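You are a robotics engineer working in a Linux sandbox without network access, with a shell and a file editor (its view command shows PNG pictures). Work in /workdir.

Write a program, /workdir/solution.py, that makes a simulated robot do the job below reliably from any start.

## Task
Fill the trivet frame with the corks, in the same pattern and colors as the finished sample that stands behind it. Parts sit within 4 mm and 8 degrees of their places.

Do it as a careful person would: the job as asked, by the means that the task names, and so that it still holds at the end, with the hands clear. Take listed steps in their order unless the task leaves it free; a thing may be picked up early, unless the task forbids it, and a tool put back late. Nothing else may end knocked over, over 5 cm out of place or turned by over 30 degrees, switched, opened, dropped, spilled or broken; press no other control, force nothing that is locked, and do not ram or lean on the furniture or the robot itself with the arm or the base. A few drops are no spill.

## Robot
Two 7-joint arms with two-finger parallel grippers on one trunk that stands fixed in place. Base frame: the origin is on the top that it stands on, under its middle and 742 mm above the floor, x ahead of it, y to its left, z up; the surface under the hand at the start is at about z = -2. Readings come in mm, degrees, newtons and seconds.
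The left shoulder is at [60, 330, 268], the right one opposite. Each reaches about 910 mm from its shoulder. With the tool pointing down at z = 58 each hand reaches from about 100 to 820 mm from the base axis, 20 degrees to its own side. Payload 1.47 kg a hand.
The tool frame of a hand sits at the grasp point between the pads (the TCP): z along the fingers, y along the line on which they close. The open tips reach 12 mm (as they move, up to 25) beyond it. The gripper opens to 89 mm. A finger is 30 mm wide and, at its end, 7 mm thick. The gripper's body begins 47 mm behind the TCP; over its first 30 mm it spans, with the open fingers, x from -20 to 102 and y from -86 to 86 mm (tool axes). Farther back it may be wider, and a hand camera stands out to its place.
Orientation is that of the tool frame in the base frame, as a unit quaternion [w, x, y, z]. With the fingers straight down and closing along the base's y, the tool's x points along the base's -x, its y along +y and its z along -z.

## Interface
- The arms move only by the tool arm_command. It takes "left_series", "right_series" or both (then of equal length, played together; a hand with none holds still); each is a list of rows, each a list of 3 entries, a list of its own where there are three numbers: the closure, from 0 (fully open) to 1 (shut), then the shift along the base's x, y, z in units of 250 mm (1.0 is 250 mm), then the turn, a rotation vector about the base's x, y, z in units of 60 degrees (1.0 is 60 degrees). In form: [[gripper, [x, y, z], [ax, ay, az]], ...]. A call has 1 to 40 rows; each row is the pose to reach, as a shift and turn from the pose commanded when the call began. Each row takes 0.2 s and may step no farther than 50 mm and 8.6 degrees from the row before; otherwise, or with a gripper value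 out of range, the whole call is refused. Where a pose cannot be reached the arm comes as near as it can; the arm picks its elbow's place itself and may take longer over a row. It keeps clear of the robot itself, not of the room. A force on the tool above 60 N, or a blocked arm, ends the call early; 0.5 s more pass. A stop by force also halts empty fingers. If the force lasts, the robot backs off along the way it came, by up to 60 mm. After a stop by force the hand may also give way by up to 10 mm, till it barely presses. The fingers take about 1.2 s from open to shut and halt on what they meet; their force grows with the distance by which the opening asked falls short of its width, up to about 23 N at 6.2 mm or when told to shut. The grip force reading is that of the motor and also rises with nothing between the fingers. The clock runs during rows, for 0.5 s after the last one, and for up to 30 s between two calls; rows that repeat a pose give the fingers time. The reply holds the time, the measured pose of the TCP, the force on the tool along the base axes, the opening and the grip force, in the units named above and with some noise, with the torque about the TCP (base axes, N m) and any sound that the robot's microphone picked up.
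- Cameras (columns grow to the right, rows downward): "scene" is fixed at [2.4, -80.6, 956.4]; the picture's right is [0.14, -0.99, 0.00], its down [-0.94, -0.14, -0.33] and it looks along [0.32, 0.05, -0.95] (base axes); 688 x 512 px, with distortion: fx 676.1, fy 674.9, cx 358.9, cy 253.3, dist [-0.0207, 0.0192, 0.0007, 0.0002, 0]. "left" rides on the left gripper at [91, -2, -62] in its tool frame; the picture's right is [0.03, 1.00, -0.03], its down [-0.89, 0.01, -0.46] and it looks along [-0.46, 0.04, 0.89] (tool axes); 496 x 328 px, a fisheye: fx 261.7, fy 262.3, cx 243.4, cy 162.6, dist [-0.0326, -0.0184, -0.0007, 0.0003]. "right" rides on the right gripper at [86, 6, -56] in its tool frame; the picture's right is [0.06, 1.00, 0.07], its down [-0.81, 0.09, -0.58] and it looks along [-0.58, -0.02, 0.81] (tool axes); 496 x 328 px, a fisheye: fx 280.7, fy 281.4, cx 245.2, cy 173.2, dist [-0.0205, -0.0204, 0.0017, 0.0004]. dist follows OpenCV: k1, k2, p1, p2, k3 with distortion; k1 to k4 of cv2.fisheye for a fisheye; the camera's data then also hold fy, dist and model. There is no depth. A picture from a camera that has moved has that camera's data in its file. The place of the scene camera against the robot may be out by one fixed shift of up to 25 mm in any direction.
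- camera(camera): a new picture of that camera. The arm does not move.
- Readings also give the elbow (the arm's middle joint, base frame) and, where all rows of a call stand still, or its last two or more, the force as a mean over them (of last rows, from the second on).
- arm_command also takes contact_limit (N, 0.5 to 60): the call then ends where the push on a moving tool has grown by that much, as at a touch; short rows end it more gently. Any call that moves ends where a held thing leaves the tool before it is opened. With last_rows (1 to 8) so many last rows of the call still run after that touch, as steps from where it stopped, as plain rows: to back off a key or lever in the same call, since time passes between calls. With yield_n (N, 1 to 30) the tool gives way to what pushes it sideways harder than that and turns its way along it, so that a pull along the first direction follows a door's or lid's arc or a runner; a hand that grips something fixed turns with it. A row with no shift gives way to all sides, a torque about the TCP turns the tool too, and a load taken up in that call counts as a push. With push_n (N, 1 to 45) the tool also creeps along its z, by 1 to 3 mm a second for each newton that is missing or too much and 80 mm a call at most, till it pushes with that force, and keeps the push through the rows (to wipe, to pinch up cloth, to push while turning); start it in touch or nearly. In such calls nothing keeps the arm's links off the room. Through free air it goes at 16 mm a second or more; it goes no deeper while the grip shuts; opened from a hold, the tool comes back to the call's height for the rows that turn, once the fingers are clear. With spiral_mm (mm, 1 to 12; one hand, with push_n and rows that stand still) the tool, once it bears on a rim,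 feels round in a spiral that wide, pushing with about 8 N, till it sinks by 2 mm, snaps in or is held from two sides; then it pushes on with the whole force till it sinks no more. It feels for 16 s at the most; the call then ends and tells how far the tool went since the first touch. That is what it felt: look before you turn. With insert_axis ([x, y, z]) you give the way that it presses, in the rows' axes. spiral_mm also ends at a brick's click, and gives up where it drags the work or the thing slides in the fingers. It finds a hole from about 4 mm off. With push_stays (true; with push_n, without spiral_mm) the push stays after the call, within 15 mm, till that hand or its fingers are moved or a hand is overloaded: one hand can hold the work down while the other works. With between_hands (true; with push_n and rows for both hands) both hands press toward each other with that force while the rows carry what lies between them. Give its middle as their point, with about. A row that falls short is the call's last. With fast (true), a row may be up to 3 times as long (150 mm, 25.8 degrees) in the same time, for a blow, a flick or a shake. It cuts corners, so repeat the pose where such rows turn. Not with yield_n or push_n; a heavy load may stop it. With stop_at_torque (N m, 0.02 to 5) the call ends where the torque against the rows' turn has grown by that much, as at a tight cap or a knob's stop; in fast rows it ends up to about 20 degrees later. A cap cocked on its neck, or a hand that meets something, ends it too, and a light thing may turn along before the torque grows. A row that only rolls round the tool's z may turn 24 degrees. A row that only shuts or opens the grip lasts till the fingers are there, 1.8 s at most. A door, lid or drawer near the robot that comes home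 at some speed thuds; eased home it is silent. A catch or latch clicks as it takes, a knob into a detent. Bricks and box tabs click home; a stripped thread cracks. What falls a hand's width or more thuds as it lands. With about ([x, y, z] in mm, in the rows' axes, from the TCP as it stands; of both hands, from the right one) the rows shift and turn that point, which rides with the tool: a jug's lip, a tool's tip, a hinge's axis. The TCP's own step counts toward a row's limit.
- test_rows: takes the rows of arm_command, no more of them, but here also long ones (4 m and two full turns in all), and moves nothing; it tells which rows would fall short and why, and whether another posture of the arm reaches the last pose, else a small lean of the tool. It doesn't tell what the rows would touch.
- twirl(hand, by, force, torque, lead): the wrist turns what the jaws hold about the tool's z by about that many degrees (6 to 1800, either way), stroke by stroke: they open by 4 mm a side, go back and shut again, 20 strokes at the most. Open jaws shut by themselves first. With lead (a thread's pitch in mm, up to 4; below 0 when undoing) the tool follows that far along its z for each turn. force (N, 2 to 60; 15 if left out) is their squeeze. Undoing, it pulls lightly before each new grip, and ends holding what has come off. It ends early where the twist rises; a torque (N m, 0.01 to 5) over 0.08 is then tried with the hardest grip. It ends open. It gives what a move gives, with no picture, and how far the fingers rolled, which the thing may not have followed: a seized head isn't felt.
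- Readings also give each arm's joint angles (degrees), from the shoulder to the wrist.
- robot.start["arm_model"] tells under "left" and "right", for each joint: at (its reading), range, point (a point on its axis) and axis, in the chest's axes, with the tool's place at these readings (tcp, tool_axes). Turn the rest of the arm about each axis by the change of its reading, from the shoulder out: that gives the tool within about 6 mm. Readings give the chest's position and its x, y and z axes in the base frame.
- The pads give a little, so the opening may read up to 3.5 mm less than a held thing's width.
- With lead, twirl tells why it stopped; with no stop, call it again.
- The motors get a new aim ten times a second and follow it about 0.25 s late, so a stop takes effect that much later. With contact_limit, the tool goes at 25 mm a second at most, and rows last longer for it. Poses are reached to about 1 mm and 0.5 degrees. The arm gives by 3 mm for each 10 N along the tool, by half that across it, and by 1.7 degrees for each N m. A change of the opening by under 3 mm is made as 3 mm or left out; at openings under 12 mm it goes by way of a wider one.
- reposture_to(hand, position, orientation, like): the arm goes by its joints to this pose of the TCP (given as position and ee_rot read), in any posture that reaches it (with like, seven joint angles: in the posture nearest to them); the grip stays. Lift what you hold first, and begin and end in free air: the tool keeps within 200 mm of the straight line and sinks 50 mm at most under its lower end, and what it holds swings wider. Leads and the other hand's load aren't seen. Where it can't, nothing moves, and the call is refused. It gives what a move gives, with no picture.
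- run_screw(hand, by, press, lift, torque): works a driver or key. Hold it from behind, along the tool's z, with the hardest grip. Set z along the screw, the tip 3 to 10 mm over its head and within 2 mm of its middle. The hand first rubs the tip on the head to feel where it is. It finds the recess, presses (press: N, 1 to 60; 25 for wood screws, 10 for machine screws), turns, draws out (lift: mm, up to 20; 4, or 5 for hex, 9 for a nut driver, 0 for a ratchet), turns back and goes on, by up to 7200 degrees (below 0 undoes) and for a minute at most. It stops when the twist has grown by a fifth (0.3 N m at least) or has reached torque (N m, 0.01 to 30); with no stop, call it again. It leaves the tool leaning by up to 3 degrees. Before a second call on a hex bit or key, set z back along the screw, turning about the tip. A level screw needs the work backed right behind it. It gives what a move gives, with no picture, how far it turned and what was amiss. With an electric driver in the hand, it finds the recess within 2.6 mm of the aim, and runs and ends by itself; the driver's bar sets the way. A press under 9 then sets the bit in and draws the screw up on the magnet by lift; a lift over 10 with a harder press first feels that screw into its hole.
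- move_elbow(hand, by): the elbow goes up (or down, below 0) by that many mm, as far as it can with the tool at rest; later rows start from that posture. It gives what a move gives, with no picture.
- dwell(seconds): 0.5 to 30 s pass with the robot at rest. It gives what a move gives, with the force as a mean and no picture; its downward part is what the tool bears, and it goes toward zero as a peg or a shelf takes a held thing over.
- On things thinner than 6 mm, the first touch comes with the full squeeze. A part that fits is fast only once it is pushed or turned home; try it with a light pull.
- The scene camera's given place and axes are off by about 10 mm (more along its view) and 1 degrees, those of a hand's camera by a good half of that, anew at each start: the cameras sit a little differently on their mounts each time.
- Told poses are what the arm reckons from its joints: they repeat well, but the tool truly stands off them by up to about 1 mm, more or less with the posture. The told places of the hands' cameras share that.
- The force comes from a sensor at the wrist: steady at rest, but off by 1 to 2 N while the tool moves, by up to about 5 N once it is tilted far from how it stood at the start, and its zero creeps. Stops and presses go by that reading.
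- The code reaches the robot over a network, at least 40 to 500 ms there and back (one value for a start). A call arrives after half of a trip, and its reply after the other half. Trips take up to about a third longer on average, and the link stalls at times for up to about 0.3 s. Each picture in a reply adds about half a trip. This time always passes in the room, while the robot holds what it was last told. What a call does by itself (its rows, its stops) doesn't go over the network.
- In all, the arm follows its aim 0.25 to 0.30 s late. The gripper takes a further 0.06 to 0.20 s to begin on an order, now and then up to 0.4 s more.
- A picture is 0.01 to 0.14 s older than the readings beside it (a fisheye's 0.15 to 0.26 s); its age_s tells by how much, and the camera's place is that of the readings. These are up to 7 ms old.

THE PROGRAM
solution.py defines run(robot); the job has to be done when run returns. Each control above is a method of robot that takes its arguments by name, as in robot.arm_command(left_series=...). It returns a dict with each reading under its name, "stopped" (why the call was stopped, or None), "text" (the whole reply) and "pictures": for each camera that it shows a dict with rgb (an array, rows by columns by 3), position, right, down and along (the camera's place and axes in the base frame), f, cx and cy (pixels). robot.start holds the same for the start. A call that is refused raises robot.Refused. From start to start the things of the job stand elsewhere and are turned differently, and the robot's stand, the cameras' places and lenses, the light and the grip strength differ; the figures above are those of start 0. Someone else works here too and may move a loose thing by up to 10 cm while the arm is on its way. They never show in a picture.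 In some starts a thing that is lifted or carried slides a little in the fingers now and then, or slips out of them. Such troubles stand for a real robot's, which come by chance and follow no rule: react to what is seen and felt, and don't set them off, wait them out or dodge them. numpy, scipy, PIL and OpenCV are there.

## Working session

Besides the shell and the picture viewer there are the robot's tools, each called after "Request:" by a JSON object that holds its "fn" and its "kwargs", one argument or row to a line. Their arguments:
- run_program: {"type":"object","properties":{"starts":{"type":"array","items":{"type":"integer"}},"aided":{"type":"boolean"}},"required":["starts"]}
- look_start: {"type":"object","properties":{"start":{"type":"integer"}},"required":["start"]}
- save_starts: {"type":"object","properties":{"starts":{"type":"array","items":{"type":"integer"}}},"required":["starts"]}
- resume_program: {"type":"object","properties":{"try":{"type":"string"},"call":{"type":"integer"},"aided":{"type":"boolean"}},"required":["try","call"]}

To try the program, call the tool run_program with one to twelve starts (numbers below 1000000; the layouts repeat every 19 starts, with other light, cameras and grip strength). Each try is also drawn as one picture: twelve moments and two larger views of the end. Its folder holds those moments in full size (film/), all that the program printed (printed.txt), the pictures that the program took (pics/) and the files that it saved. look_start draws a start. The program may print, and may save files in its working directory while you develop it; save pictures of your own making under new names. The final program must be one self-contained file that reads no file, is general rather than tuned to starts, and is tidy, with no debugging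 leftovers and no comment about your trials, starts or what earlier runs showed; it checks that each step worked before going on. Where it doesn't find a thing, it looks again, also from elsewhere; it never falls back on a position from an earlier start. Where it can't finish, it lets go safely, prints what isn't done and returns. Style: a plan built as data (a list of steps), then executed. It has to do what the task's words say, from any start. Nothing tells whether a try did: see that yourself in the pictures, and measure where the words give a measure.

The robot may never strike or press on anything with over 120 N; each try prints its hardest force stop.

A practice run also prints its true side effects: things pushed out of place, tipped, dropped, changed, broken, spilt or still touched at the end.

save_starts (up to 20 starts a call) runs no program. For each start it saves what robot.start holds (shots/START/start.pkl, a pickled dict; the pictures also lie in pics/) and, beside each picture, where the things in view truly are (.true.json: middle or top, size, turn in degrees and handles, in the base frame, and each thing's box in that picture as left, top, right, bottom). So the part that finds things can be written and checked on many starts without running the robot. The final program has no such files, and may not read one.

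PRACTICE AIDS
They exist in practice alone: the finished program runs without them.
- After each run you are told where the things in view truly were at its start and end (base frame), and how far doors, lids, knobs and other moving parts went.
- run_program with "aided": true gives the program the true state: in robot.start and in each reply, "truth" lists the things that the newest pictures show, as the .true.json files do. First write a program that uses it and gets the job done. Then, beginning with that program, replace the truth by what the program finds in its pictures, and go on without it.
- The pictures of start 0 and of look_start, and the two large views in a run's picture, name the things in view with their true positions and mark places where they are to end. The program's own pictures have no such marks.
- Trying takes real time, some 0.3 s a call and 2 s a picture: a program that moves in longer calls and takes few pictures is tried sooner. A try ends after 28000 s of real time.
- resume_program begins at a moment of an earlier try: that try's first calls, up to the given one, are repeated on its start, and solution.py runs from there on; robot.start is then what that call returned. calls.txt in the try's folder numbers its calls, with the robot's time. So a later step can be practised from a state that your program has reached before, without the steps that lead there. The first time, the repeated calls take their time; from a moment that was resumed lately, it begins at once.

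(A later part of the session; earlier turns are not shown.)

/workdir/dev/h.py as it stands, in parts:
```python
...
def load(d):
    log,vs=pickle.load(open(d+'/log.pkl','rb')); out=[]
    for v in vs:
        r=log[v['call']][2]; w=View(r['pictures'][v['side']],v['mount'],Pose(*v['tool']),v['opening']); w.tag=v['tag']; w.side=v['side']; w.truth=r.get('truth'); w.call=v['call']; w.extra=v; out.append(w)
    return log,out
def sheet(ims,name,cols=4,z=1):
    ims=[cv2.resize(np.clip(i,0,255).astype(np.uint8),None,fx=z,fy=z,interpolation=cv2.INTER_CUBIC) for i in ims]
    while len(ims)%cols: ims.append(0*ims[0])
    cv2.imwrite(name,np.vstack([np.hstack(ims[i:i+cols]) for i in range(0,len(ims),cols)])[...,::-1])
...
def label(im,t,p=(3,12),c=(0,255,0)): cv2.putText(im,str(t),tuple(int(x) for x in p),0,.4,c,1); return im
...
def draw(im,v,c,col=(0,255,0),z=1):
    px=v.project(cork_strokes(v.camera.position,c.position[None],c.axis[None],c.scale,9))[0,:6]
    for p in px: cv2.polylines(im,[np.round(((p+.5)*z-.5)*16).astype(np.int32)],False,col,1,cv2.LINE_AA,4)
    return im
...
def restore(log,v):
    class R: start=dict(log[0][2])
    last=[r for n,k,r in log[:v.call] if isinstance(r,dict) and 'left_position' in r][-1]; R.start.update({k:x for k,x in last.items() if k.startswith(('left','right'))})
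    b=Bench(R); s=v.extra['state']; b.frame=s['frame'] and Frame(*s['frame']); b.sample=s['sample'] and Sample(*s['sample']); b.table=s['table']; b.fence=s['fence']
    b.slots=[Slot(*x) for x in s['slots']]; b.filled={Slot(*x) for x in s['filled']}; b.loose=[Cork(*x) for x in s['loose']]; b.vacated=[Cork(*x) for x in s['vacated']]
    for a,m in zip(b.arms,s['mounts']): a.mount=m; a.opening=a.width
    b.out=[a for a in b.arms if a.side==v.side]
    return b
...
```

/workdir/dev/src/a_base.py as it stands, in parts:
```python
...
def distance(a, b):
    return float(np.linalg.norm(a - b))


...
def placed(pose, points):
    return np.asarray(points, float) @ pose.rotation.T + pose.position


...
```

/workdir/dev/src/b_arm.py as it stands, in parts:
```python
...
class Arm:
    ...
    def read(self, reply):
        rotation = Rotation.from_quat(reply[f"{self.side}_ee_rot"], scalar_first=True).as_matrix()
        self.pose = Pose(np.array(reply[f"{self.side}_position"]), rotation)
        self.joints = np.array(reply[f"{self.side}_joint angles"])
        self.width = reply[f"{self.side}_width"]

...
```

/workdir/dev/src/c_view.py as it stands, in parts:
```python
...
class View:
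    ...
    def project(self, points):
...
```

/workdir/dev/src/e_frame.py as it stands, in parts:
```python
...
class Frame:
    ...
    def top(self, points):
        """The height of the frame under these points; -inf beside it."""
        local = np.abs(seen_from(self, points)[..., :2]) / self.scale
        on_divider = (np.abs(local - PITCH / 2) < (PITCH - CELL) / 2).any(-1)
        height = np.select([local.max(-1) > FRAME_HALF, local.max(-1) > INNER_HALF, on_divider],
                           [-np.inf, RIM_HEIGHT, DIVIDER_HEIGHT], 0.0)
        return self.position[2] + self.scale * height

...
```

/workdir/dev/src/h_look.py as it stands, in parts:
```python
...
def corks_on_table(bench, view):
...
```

```bash
cd /workdir; grep -v '^$' runs/010_start0/printed.txt | cut -c1-200 | uniq | head -150
```

```text
[0] fold the arms away
[2] find the frame
[4] calibrate the left camera
[22] calibrate the right camera
[42] read the sample
[45] find the corks
[69] fill cell (-1, 1)
[73]     pick left [341.8 347.6  19.1] 10.3 moved [1.3 0.6 1.7] z [ 0.  0. -1.] True [ 0.   0.  27.4] 55
[79]     seat ((-1, 1), -1) held [-0.3 -0.4 28.6] 10.1 frame [339.5  68.1  10.9] -8.6 0.98 off [ 0.5  0.8 29.1] z [ 0.  0. -1.]
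[81]       down False height 0.8 off [-0.3 -0.   0.6]
[85]     check (-1, 1) [(array([-0.2, -0.2,  0.5]), 11.0, 0.19), (array([-10.9,   2.7,  17.3]), 6.0, 6.44)] 0.99
[85] cell (-1, 1): neither arm can reach the cell
[85] fill cell (-1, -1)
[88] cell (-1, -1): the cork does not lie as expected
[90]     pick left [294.4 262.9  18.3] 9.7 moved [ 3.5 -4.1  5.2] z [ 0.  0. -1.] True [ 0.   0.  27.4] 55
[96]     seat ((-1, -1), -1) held [-0.4 -0.6 27.8] 9.8 frame [338.9  67.9  10.7] -8.6 0.95 off [-0.1  0.4 29.6] z [ 0.  0. -1.]
[98]       down True height 0.4 off [-0.2 -0.1  0.1]
[102]     check (-1, -1) [(array([ 0.6, -0.3,  1.5]), 10.5, 0.52), (array([ 9.9, -1.4, 14.7]), 5.3, 5.54)] 0.98
[102] cell (-1, -1): neither arm can reach the cell
[102] fill cell (0, 0)
[105] cell (0, 0): the cork does not lie as expected
[107]     pick left [344.4 265.3  18.3] 10.3 moved [1.  0.4 0.1] z [ 0.2 -0.  -1. ] True [-5.   0.  27.4] 55
[113]     seat ((0, 0), -1) held [-4.2 -0.3 27.5] 8.4 frame [339.4  68.   10.8] -8.5 0.9 off [ 0.8 -0.2 29.1] z [ 0.  0. -1.]
[115]       down False height 2.7 off [-0.9 -0.1  2.4]
[119]     check (0, 0) [(array([ 2.2, -0. ,  0.8]), 10.5, 0.71), (array([-6.5, -1.3, 20.9]), 6.7, 6.84)] 0.96
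[119] cell (0, 0): neither arm can reach the cell
[119] fill cell (1, 1)
[122] cell (1, 1): the cork does not lie as expected
[124]     pick left [394.  266.   18.2] 10.1 moved [ 0.9 -1.   0.1] z [ 0.2  0.  -1. ] True [-5.   0.  27.4] 55
[130]     seat ((1, 1), -1) held [-5.5 -0.1 27.7] 9.3 frame [339.4  67.8  10.8] -8.6 0.8 off [ 0.9  0.1 29.7] z [ 0.  0. -1.]
[132]       down False height 0.8 off [-0.2  0.2  0.5]
[136]     check (1, 1) [(array([-0.1,  0.5,  1.1]), 10.5, 0.38), (array([-7.6, -1. , 20.4]), 6.0, 6.8)] 0.93
[136] cell (1, 1): neither arm can reach the cell
[136] fill cell (1, -1)
[139] cell (1, -1): the cork does not lie as expected
[141] cell (1, -1): the cork does not lie as expected
[144] cell (1, -1): the cork does not lie as expected
[146]     pick left [391.2 348.5  18.4] 10.0 moved [ 1.6 -0.9  2.5] z [ 0.  0. -1.] True [ 0.   0.  27.4] 55
[151]   # arm_command ['stopped in row 18 (left hand): the held thing left the tool; the commanded pose is now the measured one']
[151] cell (1, -1): the left arm was stopped on its way
[155]     pick left [292.1 345.3  18.8] 9.7 moved [-2.  -0.8 -0.7] z [ 0.  0. -1.] True [-5.   0.  27.4] 55
[161] cell (1, -1): the frame does not show where it was
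[172]     pick left [343.5 265.6  18.1] 9.6 moved [-1.  -0.  -0.6] z [-0.2 -0.  -1. ] True [ 5.   0.  27.4] 55
[178]     seat ((1, -1), -1) held [ 5.5 -0.6 27. ] 10.6 frame [338.8  67.9  10.7] -8.5 0.72 off [ 2.   0.  30.4] z [-0.1  0.  -1. ]
[179]       down False height 28.8 off [ 1.4  0.1 28.5]
[180]     seat ((1, -1), -1) held [ 5.3 -0.5 27.1] 10.0 frame [339.   67.7  10.6] -8.5 0.69 off [ 1.8  0.  28.5] z [-0.1  0.  -1. ]
[182]       down False height 16.7 off [ 1.4 -0.3 16.3]
[183]     seat ((1, -1), -1) held [ 5.6 -0.3 27.4] 10.4 frame [339.2  67.6  10.6] -8.6 0.7 off [ 1.2 -0.2 16. ] z [-0.1  0.  -1. ]
[185]       down False height 16.2 off [ 1.2 -0.2 15.8]
[186]     seat ((1, -1), -1) held [ 5.8 -0.3 27.2] 10.3 frame [339.   67.7  10.5] -8.5 0.72 off [ 0.9 -0.4 16.2] z [-0.1  0.  -1. ]
[188]       down False height 15.8 off [ 1.2  0.3 15.4]
[189]     seat ((1, -1), -1) held [ 5.3 -0.3 27. ] 10.3 frame [338.7  67.7  10.7] -8.5 0.74 off [ 1.4  0.4 15.4] z [-0.1  0.  -1. ]
[192]       down False height 14.8 off [ 1.  -0.1 14.5]
[193]     seat ((1, -1), -1) held [ 5.8 -0.3 26.9] 10.3 frame [339.   67.6  10.6] -8.6 0.66 off [ 0.8 -0.  14.7] z [-0.1  0.  -1. ]
[196]       down False height 13.3 off [ 2.  -0.9 12.8]
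[200]     check (1, -1) [(array([0.5, 0.5, 0.9]), 10.4, 0.36), (array([-8.2,  2.8, 18.6]), 5.7, 6.41)] 0.8
[200] cell (1, -1): neither arm can reach the cell
[200] fill cell (-1, 0)
[203]     pick left [ 388.3 -164.9   18.3] 9.2 moved [1.2 4.4 3.7] z [ 0.  0. -1.] True [ 0.   0.  27.4] 55
[209]     seat ((-1, 0), 1) held [ 0.1 -0.6 27.4] 8.2 frame [339.1  68.3  10.8] -8.6 0.89 off [ 0.7 -1.1 29.7] z [ 0.  0. -1.]
[212]     seat ((-1, 0), 1) held [-0.1 -0.1 28.8] 8.3 frame [339.3  68.   10.8] -8.5 0.93 off [ 0.4  0.  30.2] z [ 0.  0. -1.]
[214]       down False height 8.4 off [-0.6  0.6  5.1]
[215]     seat ((-1, 0), 1) held [-0.4 -0.3 28.8] 8.6 frame [339.2  67.9  10.8] -8.5 0.88 off [-0.4  0.9  5. ] z [ 0.  0. -1.]
[218]       down True height 3.2 off [-0.3 -0.  -0.1]
[222]     check (-1, 0) [(array([ 0.7, -0.9,  2.1]), 9.3, 0.75), (array([-0.4, 10.5, 17.8]), 6.2, 6.47)] 0.93
[222] cell (-1, 0): neither arm can reach the cell
[222] fill cell (0, 1)
[225] cell (0, 1): the cork does not lie as expected
[227]     pick left [ 228.  -191.8   20.7] 9.8 moved [ 2.7 -1.6  3.9] z [ 0.  0. -1.] True [ 0.   0.  27.4] 55
[233]     seat ((0, 1), 1) held [ 0.9 -0.3 26.9] 8.6 frame [339.2  67.8  10.7] -8.6 0.9 off [-0.8  0.3 29.5] z [ 0.  0. -1.]
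[235]       down True height 5.2 off [-0.3  0.2 -0.1]
[239]     check (0, 1) [(array([-0.3, -0.6,  1.5]), 9.2, 0.51)] 0.93
[242]     pick left [ 283.2 -172.7   18.4] 9.5 moved [-0.3 -0.6  1.6] z [ 0.  0. -1.] True [ 0.   0.  27.4] 55
[246]   # arm_command ['stopped in row 5 (left hand): the held thing left the tool; the commanded pose is now the measured one']
[246] cell (0, 1): the cork did not come up
[250]     pick left [ 335.8 -177.2   18.3] 9.7 moved [-0.5 -0.1  0.7] z [-0.2 -0.  -1. ] True [-5.  -0.  27.4] 55
[256]     seat ((0, 1), -1) held [-4.9 -0.3 27.5] 8.1 frame [339.3  67.7  10.6] -8.6 0.94 off [-3.4 -0.3 30.1] z [-0.  -0.1 -1. ]
[258]       down True height 4.8 off [-0.3 -0.1 -0.5]
[262]     check (0, 1) [(array([-0.3, -0.6,  1.5]), 8.9, 0.52), (array([-1.3, -7.7, 18.7]), 6.9, 6.34), (array([-0.3,  1.3,  0.6]), 6.4, 0.45)] 0.92
[262] fill cell (0, -1)
[265]     pick left [345.7  93.4  44.9] 6.3 moved [ 3.4 -3.3  4.9] z [ 0.  0. -1.] True [ 0.   0.  27.4] 55
[269] cell (0, -1): the fingers did not close on the cork as expected
[272]     pick left [ 282.9 -172.9   19.2] 9.7 moved [0.2 0.  0.5] z [-0.2 -0.  -1. ] True [-5.   0.  27.4] 55
[277]   # arm_command ['stopped in row 12 (left hand): the held thing left the tool; the commanded pose is now the measured one']
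[277] cell (0, -1): the left arm was stopped on its way
[282]     pick right [ 342.  -250.    17.7] 10.1 moved [0.2 0.4 0.3] z [ 0.2  0.  -1. ] True [-5.  -0.  27.4] 55
[288]     seat ((0, -1), -1) held [-4.   0.1 27.2] 8.2 frame [339.5  67.8  10.3] -8.9 0.88 off [-1.8 -0.1 30.6] z [ 0.  0. -1.]
[290]       down True height 4.8 off [-0.3 -0.1 -0. ]
[294]     check (0, -1) [(array([0.4, 5.9, 1.6]), 10.3, 1.9)] 0.94
[297]     pick right [ 290.9 -117.8   10. ] 9.6 moved [-2.4  2.3 -1. ] z [ 0.  0. -1.] True [ 0.   0.  27.4] 55
[304]     seat ((0, -1), 1) held [ 0.7  0.3 27.4] 8.3 frame [339.4  67.8  10.2] -8.9 0.77 off [ 6.6  0.1 29.1] z [-0.  -0.2 -1. ]
[306]       down True height 7.2 off [-0.4  0.5  0. ]
[310]     check (0, -1) [(array([-0.3,  0.6,  1.3]), 8.4, 0.45), (array([ 2.5, 11. , 13.8]), 5.8, 5.55)] 0.76
[313] cell (0, -1): the cork does not lie as expected
[315]     pick right [ 393.3 -246.2   17.5] 10.0 moved [ 0.2  0.2 -0.3] z [ 0.2  0.  -1. ] True [-5.   0.  27.4] 55
[321]     seat ((0, -1), -1) held [-3.9  0.4 27.3] 8.7 frame [339.   68.8  10.3] -8.8 0.82 off [-2.1  0.4 27.9] z [ 0.  0. -1.]
[322]       down False height 20.4 off [-0.3  0.2 14.1]
[323]     seat ((0, -1), -1) held [-3.9  0.3 25. ] 7.9 frame [339.1  68.7  10.3] -8.9 0.79 off [-0.3  0.2 13.9] z [ 0.  0. -1.]
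[325]       down False height 22.8 off [ 0.1  0.2 14. ]
[326]     seat ((0, -1), -1) held [-3.3  0.3 24.8] 7.9 frame [339.2  68.7  10.4] -8.9 0.77 off [-0.4  0.2 14.2] z [ 0.  0. -1.]
[328]       down False height 23.1 off [-0.4  0.3 14.3]
[329]     seat ((0, -1), -1) held [-3.4  0.3 24.9] 8.2 frame [339.2  68.7  10.4] -8.9 0.8 off [-0.4  0.2 14.1] z [ 0.  0. -1.]
[331]       down False height 22.9 off [-0.2  0.7 14.1]
[332]     seat ((0, -1), -1) held [-3.3  0.5 25.5] 8.0 frame [339.1  68.8  10.2] -8.9 0.76 off [-0.4  0.7 14.3] z [ 0.  0. -1.]
[334]       down False height 22.5 off [-0.6  0.7 14.2]
[335]     seat ((0, -1), -1) held [-3.5  0.4 25.5] 7.6 frame [339.   68.8  10.2] -8.9 0.76 off [-0.4  0.7 14.2] z [ 0.  0. -1.]
[337]       down False height 22.6 off [ 0.4  0.5 14.4]
[338]     seat ((0, -1), -1) held [-3.7  0.1 25.5] 8.2 frame [339.3  68.6  10.2] -8.9 0.86 off [ 0.6  0.5 14.3] z [ 0.  0. -1.]
[340]       down False height 22.6 off [ 0.7  0.7 14.3]
[341]     seat ((0, -1), -1) held [-3.6  0.3 25.7] 8.1 frame [339.3  68.6  10.2] -8.9 0.82 off [ 0.8  0.6 14.2] z [ 0.  0. -1.]
[343]       down False height 22.4 off [ 0.1  0.6 14.1]
[343] cell (0, -1): the cork does not go into its slot
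[354]     pick right [ 291.1 -117.    10.1] 9.6 moved [ 0.1 -0.1  0.3] z [-0.  -0.2 -1. ] True [-5.  -0.  27.4] 55
[361]     seat ((0, -1), -1) held [-4.8  0.2 27.5] 8.0 frame [339.2  68.4  10.4] -8.9 0.81 off [ 0.4  0.3 27.9] z [ 0.  0. -1.]
[362]       down False height 21.9 off [ 0.1  0.3 15.5]
[363]     seat ((0, -1), -1) held [-4.7  0.2 27.2] 7.7 frame [339.2  68.7  10.1] -8.8 0.71 off [-0.3  0.2 15.6] z [ 0.  0. -1.]
[365]       down False height 22.7 off [-0.3  0.4 15.8]
[366]     seat ((0, -1), -1) held [-4.7  0.1 27.5] 7.8 frame [339.3  68.6  10.3] -8.9 0.79 off [-0.3  0.4 16. ] z [ 0.  0. -1.]
[368]       down False height 22.0 off [-0.   0.5 15.7]
[369]     seat ((0, -1), -1) held [-4.6  0.4 27.2] 7.3 frame [339.2  68.6  10.2] -8.9 0.82 off [-0.1  0.3 15.5] z [ 0.  0. -1.]
[371]       down False height 22.6 off [ 0.   0.2 15.8]
[372]     seat ((0, -1), -1) held [-4.7  0.4 27.5] 8.2 frame [339.2  68.6  10.1] -8.9 0.76 off [ 0.1  0.2 16.1] z [ 0.  0. -1.]
[374]       down False height 22.4 off [ 0.   0.2 16.1]
[375]     seat ((0, -1), -1) held [-4.4  0.3 27.4] 7.6 frame [339.3  68.5  10.2] -8.9 0.82 off [-0.2  0.2 16.1] z [ 0.  0. -1.]
[377]       down False height 22.2 off [ 0.4  0.2 15.9]
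[378]     seat ((0, -1), -1) held [-5.1  0.2 27.2] 7.6 frame [339.2  68.7  10.4] -8.9 0.81 off [ 0.8  0.5 15.5] z [ 0.  0. -1.]
[380]       down False height 22.2 off [ 0.8  0.4 15.4]
[381]     seat ((0, -1), -1) held [-5.3  0.  27.2] 7.9 frame [339.2  68.8  10.3] -8.9 0.79 off [ 0.9  0.5 17.3] z [ 0.  0. -1.]
[383]       down False height 22.5 off [-0.1  0.9 17.6]
[383] cell (0, -1): the cork does not go into its slot
[394]     pick right [ 290.9 -115.1   10.3] 10.0 moved [-0.4  0.2  0. ] z [ 0.   0.2 -1. ] True [ 5.   0.  27.4] 55
[402]     seat ((0, -1), -1) held [ 4.3  0.4 28. ] 8.4 frame [339.6  67.9  10.2] -8.9 0.77 off [-0.4  0.2 29.6] z [ 0.  0. -1.]
[403]       down False height 22.3 off [-0.7 -0.2 18. ]
[404]     seat ((0, -1), -1) held [ 5.   0.2 28. ] 8.8 frame [339.6  68.1  10.3] -8.8 0.75 off [-1.3  0.  17.9] z [ 0.  0. -1.]
[406]       down False height 22.2 off [-1.  -0.1 17.9]
[407]     seat ((0, -1), -1) held [ 4.5 -0.  28.6] 8.5 frame [339.6  67.8  10.1] -8.8 0.76 off [-0.8  0.1 18. ] z [ 0.  0. -1.]
[409]       down False height 22.0 off [-0.2 -0.6 18.2]
[410]     seat ((0, -1), -1) held [ 5.2  0.3 27.9] 8.4 frame [339.6  67.9  10.1] -8.8 0.76 off [-0.7 -0.9 18.4] z [ 0.  0. -1.]
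[412]       down False height 22.4 off [-0.8 -0.8 18.1]
[413]     seat ((0, -1), -1) held [ 4.6  0.2 28.2] 8.3 frame [339.6  67.8  10.1] -8.9 0.72 off [-0.4 -0.7 18.3] z [ 0.  0. -1.]
[415]       down False height 22.4 off [-0.7 -0.8 18.6]
[416]     seat ((0, -1), -1) held [ 4.8  0.  28.1] 8.5 frame [339.6  67.9  10.2] -8.8 0.69 off [-0.8 -0.5 18.6] z [ 0.  0. -1.]
[418]       down False height 22.3 off [-1.  -0.4 18.5]
[419] cell (0, -1): the frame does not show where it was
[427] fill cell (1, 0)
[430]     pick right [ 291.1 -112.9   10.5] 9.6 moved [ 0.1  0.2 -0.1] z [ 0.   0.2 -1. ] True [-5.  -0.  27.4] 55
[438]     seat ((1, 0), 1) held [-4.5  1.  30.2] 7.8 frame [338.7  68.3  10.4] -8.8 0.81 off [-1.   1.6 27. ] z [ 0.  0. -1.]
[439]       down False height 23.9 off [ 0.2  1.3 23.6]
[440]     seat ((1, 0), 1) held [-5.8  0.4 30. ] 7.8 frame [338.8  68.8  10.6] -8.9 0.83 off [ 1.   1.9 23.5] z [ 0.  0. -1.]
[442]       down False height 23.9 off [ 0.5  1.  23.6]
```

```bash
cd /workdir; export OMP_NUM_THREADS=1 OPENBLAS_NUM_THREADS=1; cat > dev/pics.py <<'E'
exec(open('/workdir/dev/h.py').read())
# usage: pics.py run zoom cols call call ...
log,vs=load('runs/'+sys.argv[1]); z=float(sys.argv[2]); cols=int(sys.argv[3]); ims=[]
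for c in sys.argv[4:]:
    v=min(vs,key=lambda v:abs(v.call-int(c))); im=np.clip(v.rgb,0,255).astype(np.uint8).copy(); label(im,f'{v.call} {v.tag}'); ims.append(im)
sheet(ims,'/workdir/o.png',cols,z)
E
python dev/pics.py 010_start10 1.3 2 83 89 128 170
```

```text
(no output)
```

View /workdir/o.png

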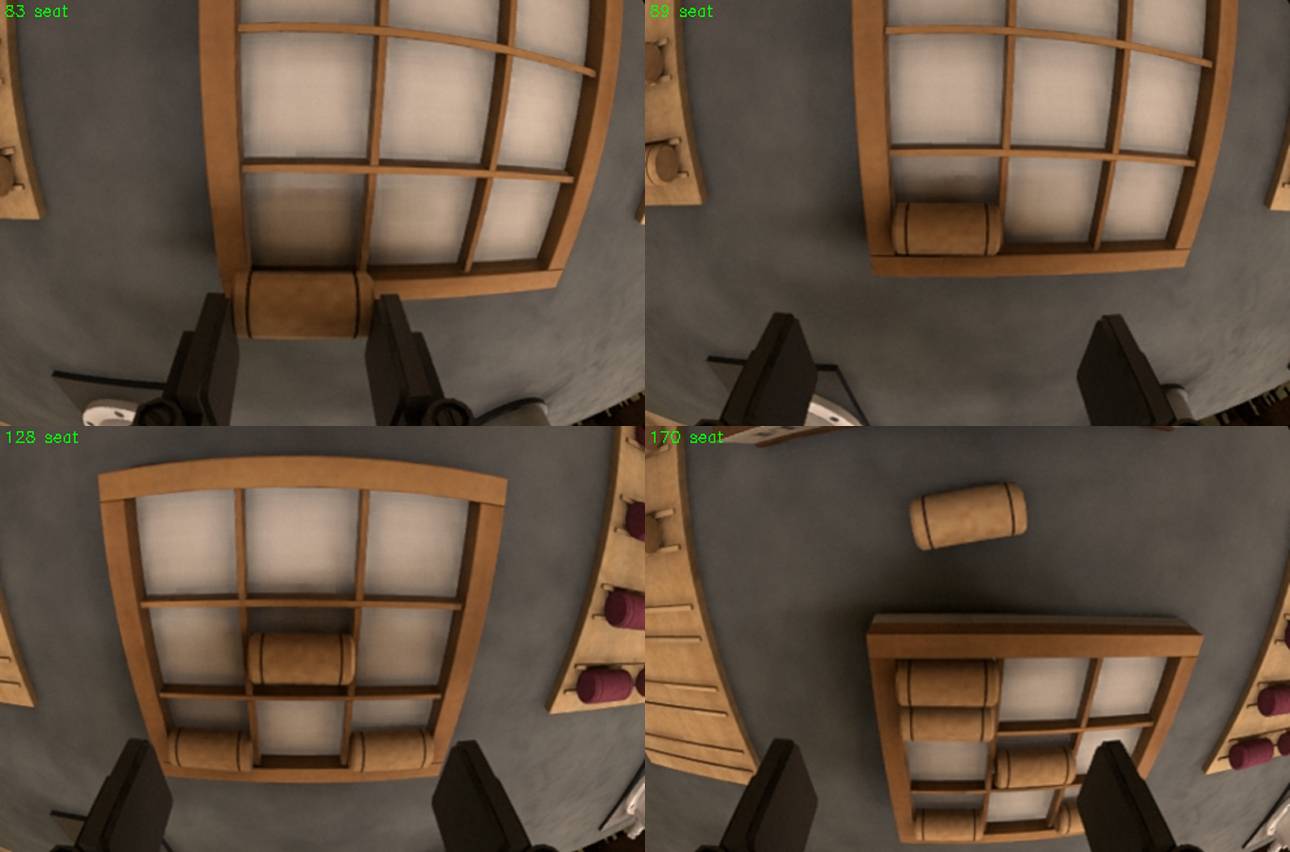

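```bash
cd /workdir; export OMP_NUM_THREADS=1 OPENBLAS_NUM_THREADS=1; python dev/pics.py 010_start0 1 3 161 178 186 200 294 310 419 438 700; grep -v '^$' runs/010_start0/printed.txt | cut -c1-130 | uniq | tail -n +151 | grep -v 'seat\|down' | head -40
```

```text
[460] cell (1, 0): the cork does not go into its slot
[471]     pick right [ 290.8 -110.2    9.6] 9.7 moved [ 0.3  0.8 -1.2] z [ 0.   0.2 -1. ] True [ 5.  -0.  27.4] 55
[501] cell (1, 0): the cork does not go into its slot
[512]     pick right [ 291.3 -106.8    9.8] 9.7 moved [-0.1 -0.3 -0.6] z [-0.  -0.2 -1. ] True [ 5.  -0.  27.4] 55
[541] cell (1, 0): the cork does not go into its slot
[552]     pick right [ 291.3 -104.7   10.3] 9.6 moved [-0.5 -0.3 -0.3] z [-0.  -0.2 -1. ] True [ 5.   0.  27.4] 55
[581] cell (1, 0): the cork does not go into its slot
[592]     pick right [ 291.8 -104.4   10.2] 9.3 moved [ 0.2 -0.3  0.4] z [-0.  -0.2 -1. ] True [ 5.   0.  27.4] 55
[621] cell (1, 0): the cork does not go into its slot
[632]     pick right [ 290.9 -103.3   10.7] 9.8 moved [-0.7 -0.2  0.5] z [-0.  -0.2 -1. ] True [ 5.  -0.  27.4] 55
[661] cell (1, 0): the cork does not go into its slot
[672]     pick right [ 292.  -101.3    9.7] 9.6 moved [-0.2  0.1 -0.4] z [ 0.   0.2 -1. ] True [-5.  -0.  27.4] 55
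[702] cell (1, 0): the cork does not go into its slot
[713]     pick right [ 291.2 -108.2   10.5] 9.6 moved [-0.2 -0.   0.3] z [ 0.   0.2 -1. ] True [ 5.  -0.  27.4] 55
[719]   # arm_command ['stopped in row 13 (right hand): the held thing left the tool; the commanded pose is now the measured one']
[719] cell (1, 0): the right arm was stopped on its way
[721] filled 9
[721] cpu 134
```

View /workdir/o.png

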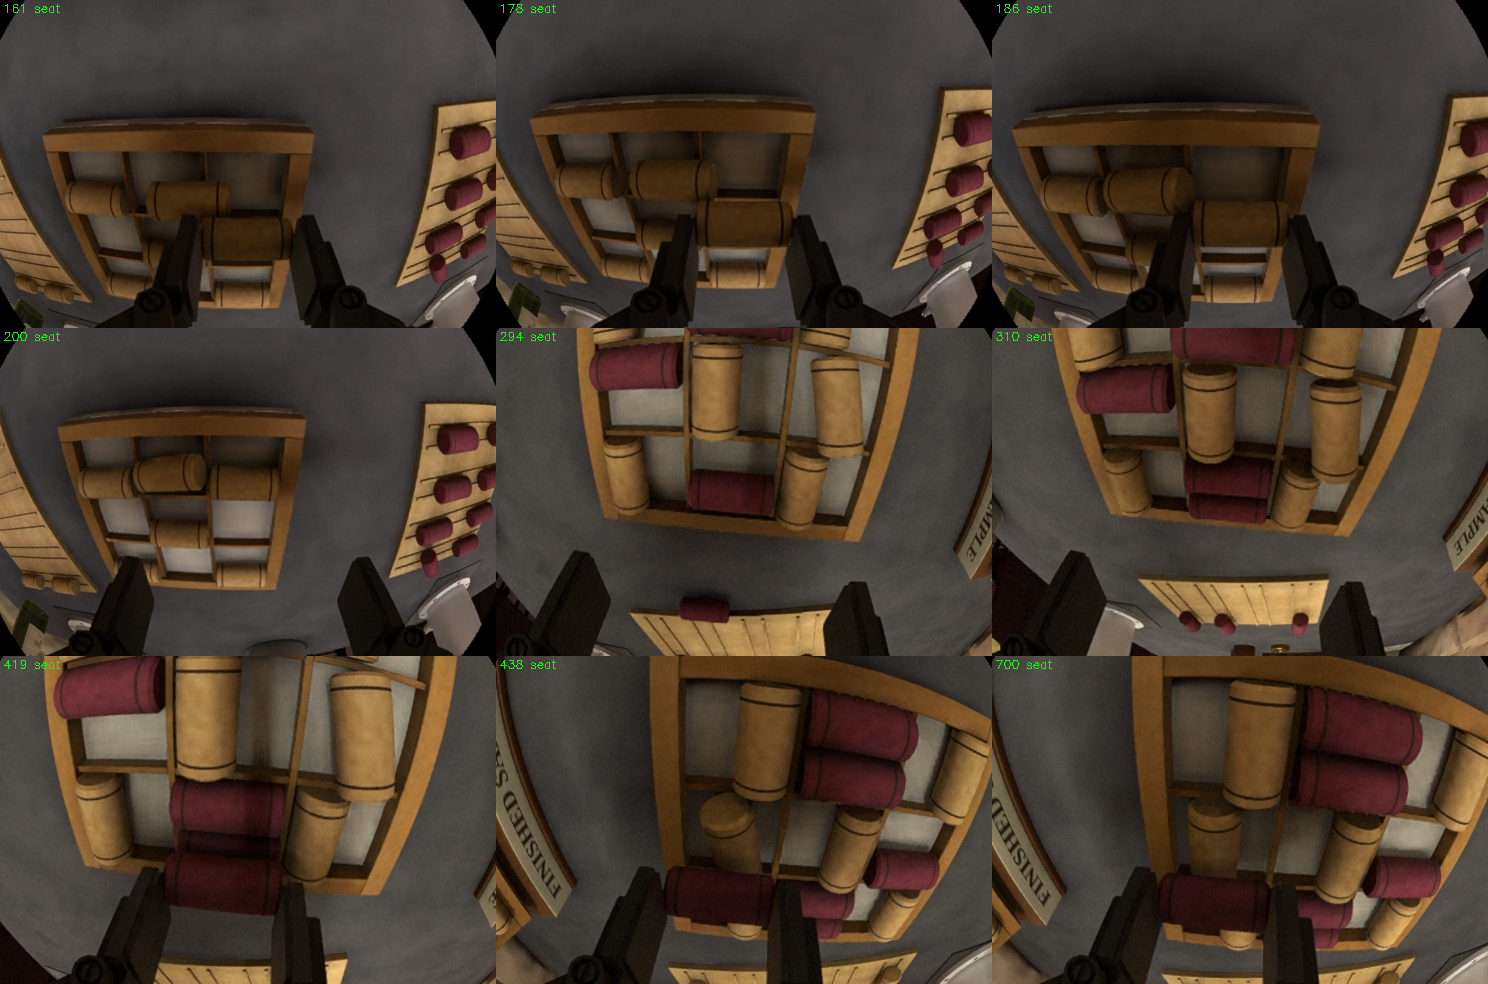

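```bash
cd /workdir; export OMP_NUM_THREADS=1 OPENBLAS_NUM_THREADS=1
cat > /tmp/t.py <<'E'
exec(open('/workdir/dev/h.py').read())
log,vs=load('runs/010_start0'); ims=[]
for c in (88,105,122,139,141,225):
    v=[v for v in vs if v.call==c][0]; b=restore(log,v); im=np.clip(v.rgb,0,255).astype(np.uint8).copy()
    tgt=placed(v.tool,(0,0,52+27.4))
    for k in b.loose: draw(im,v,k,(255,0,0) if distance(k.position,tgt)<8 else (0,0,255))
    t=time.time(); f=corks_on_table(b,v); t=time.time()-t
    for k in f: draw(im,v,k); label(im,round(k.likeness,1),v.project(k.position),(255,255,0))
    print(c,round(t,1),[(k.position,round(k.likeness,1)) for k in b.loose if distance(k.position,tgt)<8])
    ims.append(im)
sheet(ims,'o.png',3,1)
E
python /tmp/t.py
```

```text
88 1.2 [(array([299.83, 124.83,  39.03]), 6.0)]
105 0.9 [(array([283.34,  26.6 ,  36.04]), 5.3)]
122 0.9 [(array([343.5 ,  65.69,  42.28]), 6.7)]
139 0.6 [(array([396.93, 106.4 ,  41.81]), 6.0)]
141 1.5 [(array([388.53, 263.96,   1.8 ]), 6.2)]
225 0.1 [(array([291.79,  74.58,  39.07]), 6.2)]
```

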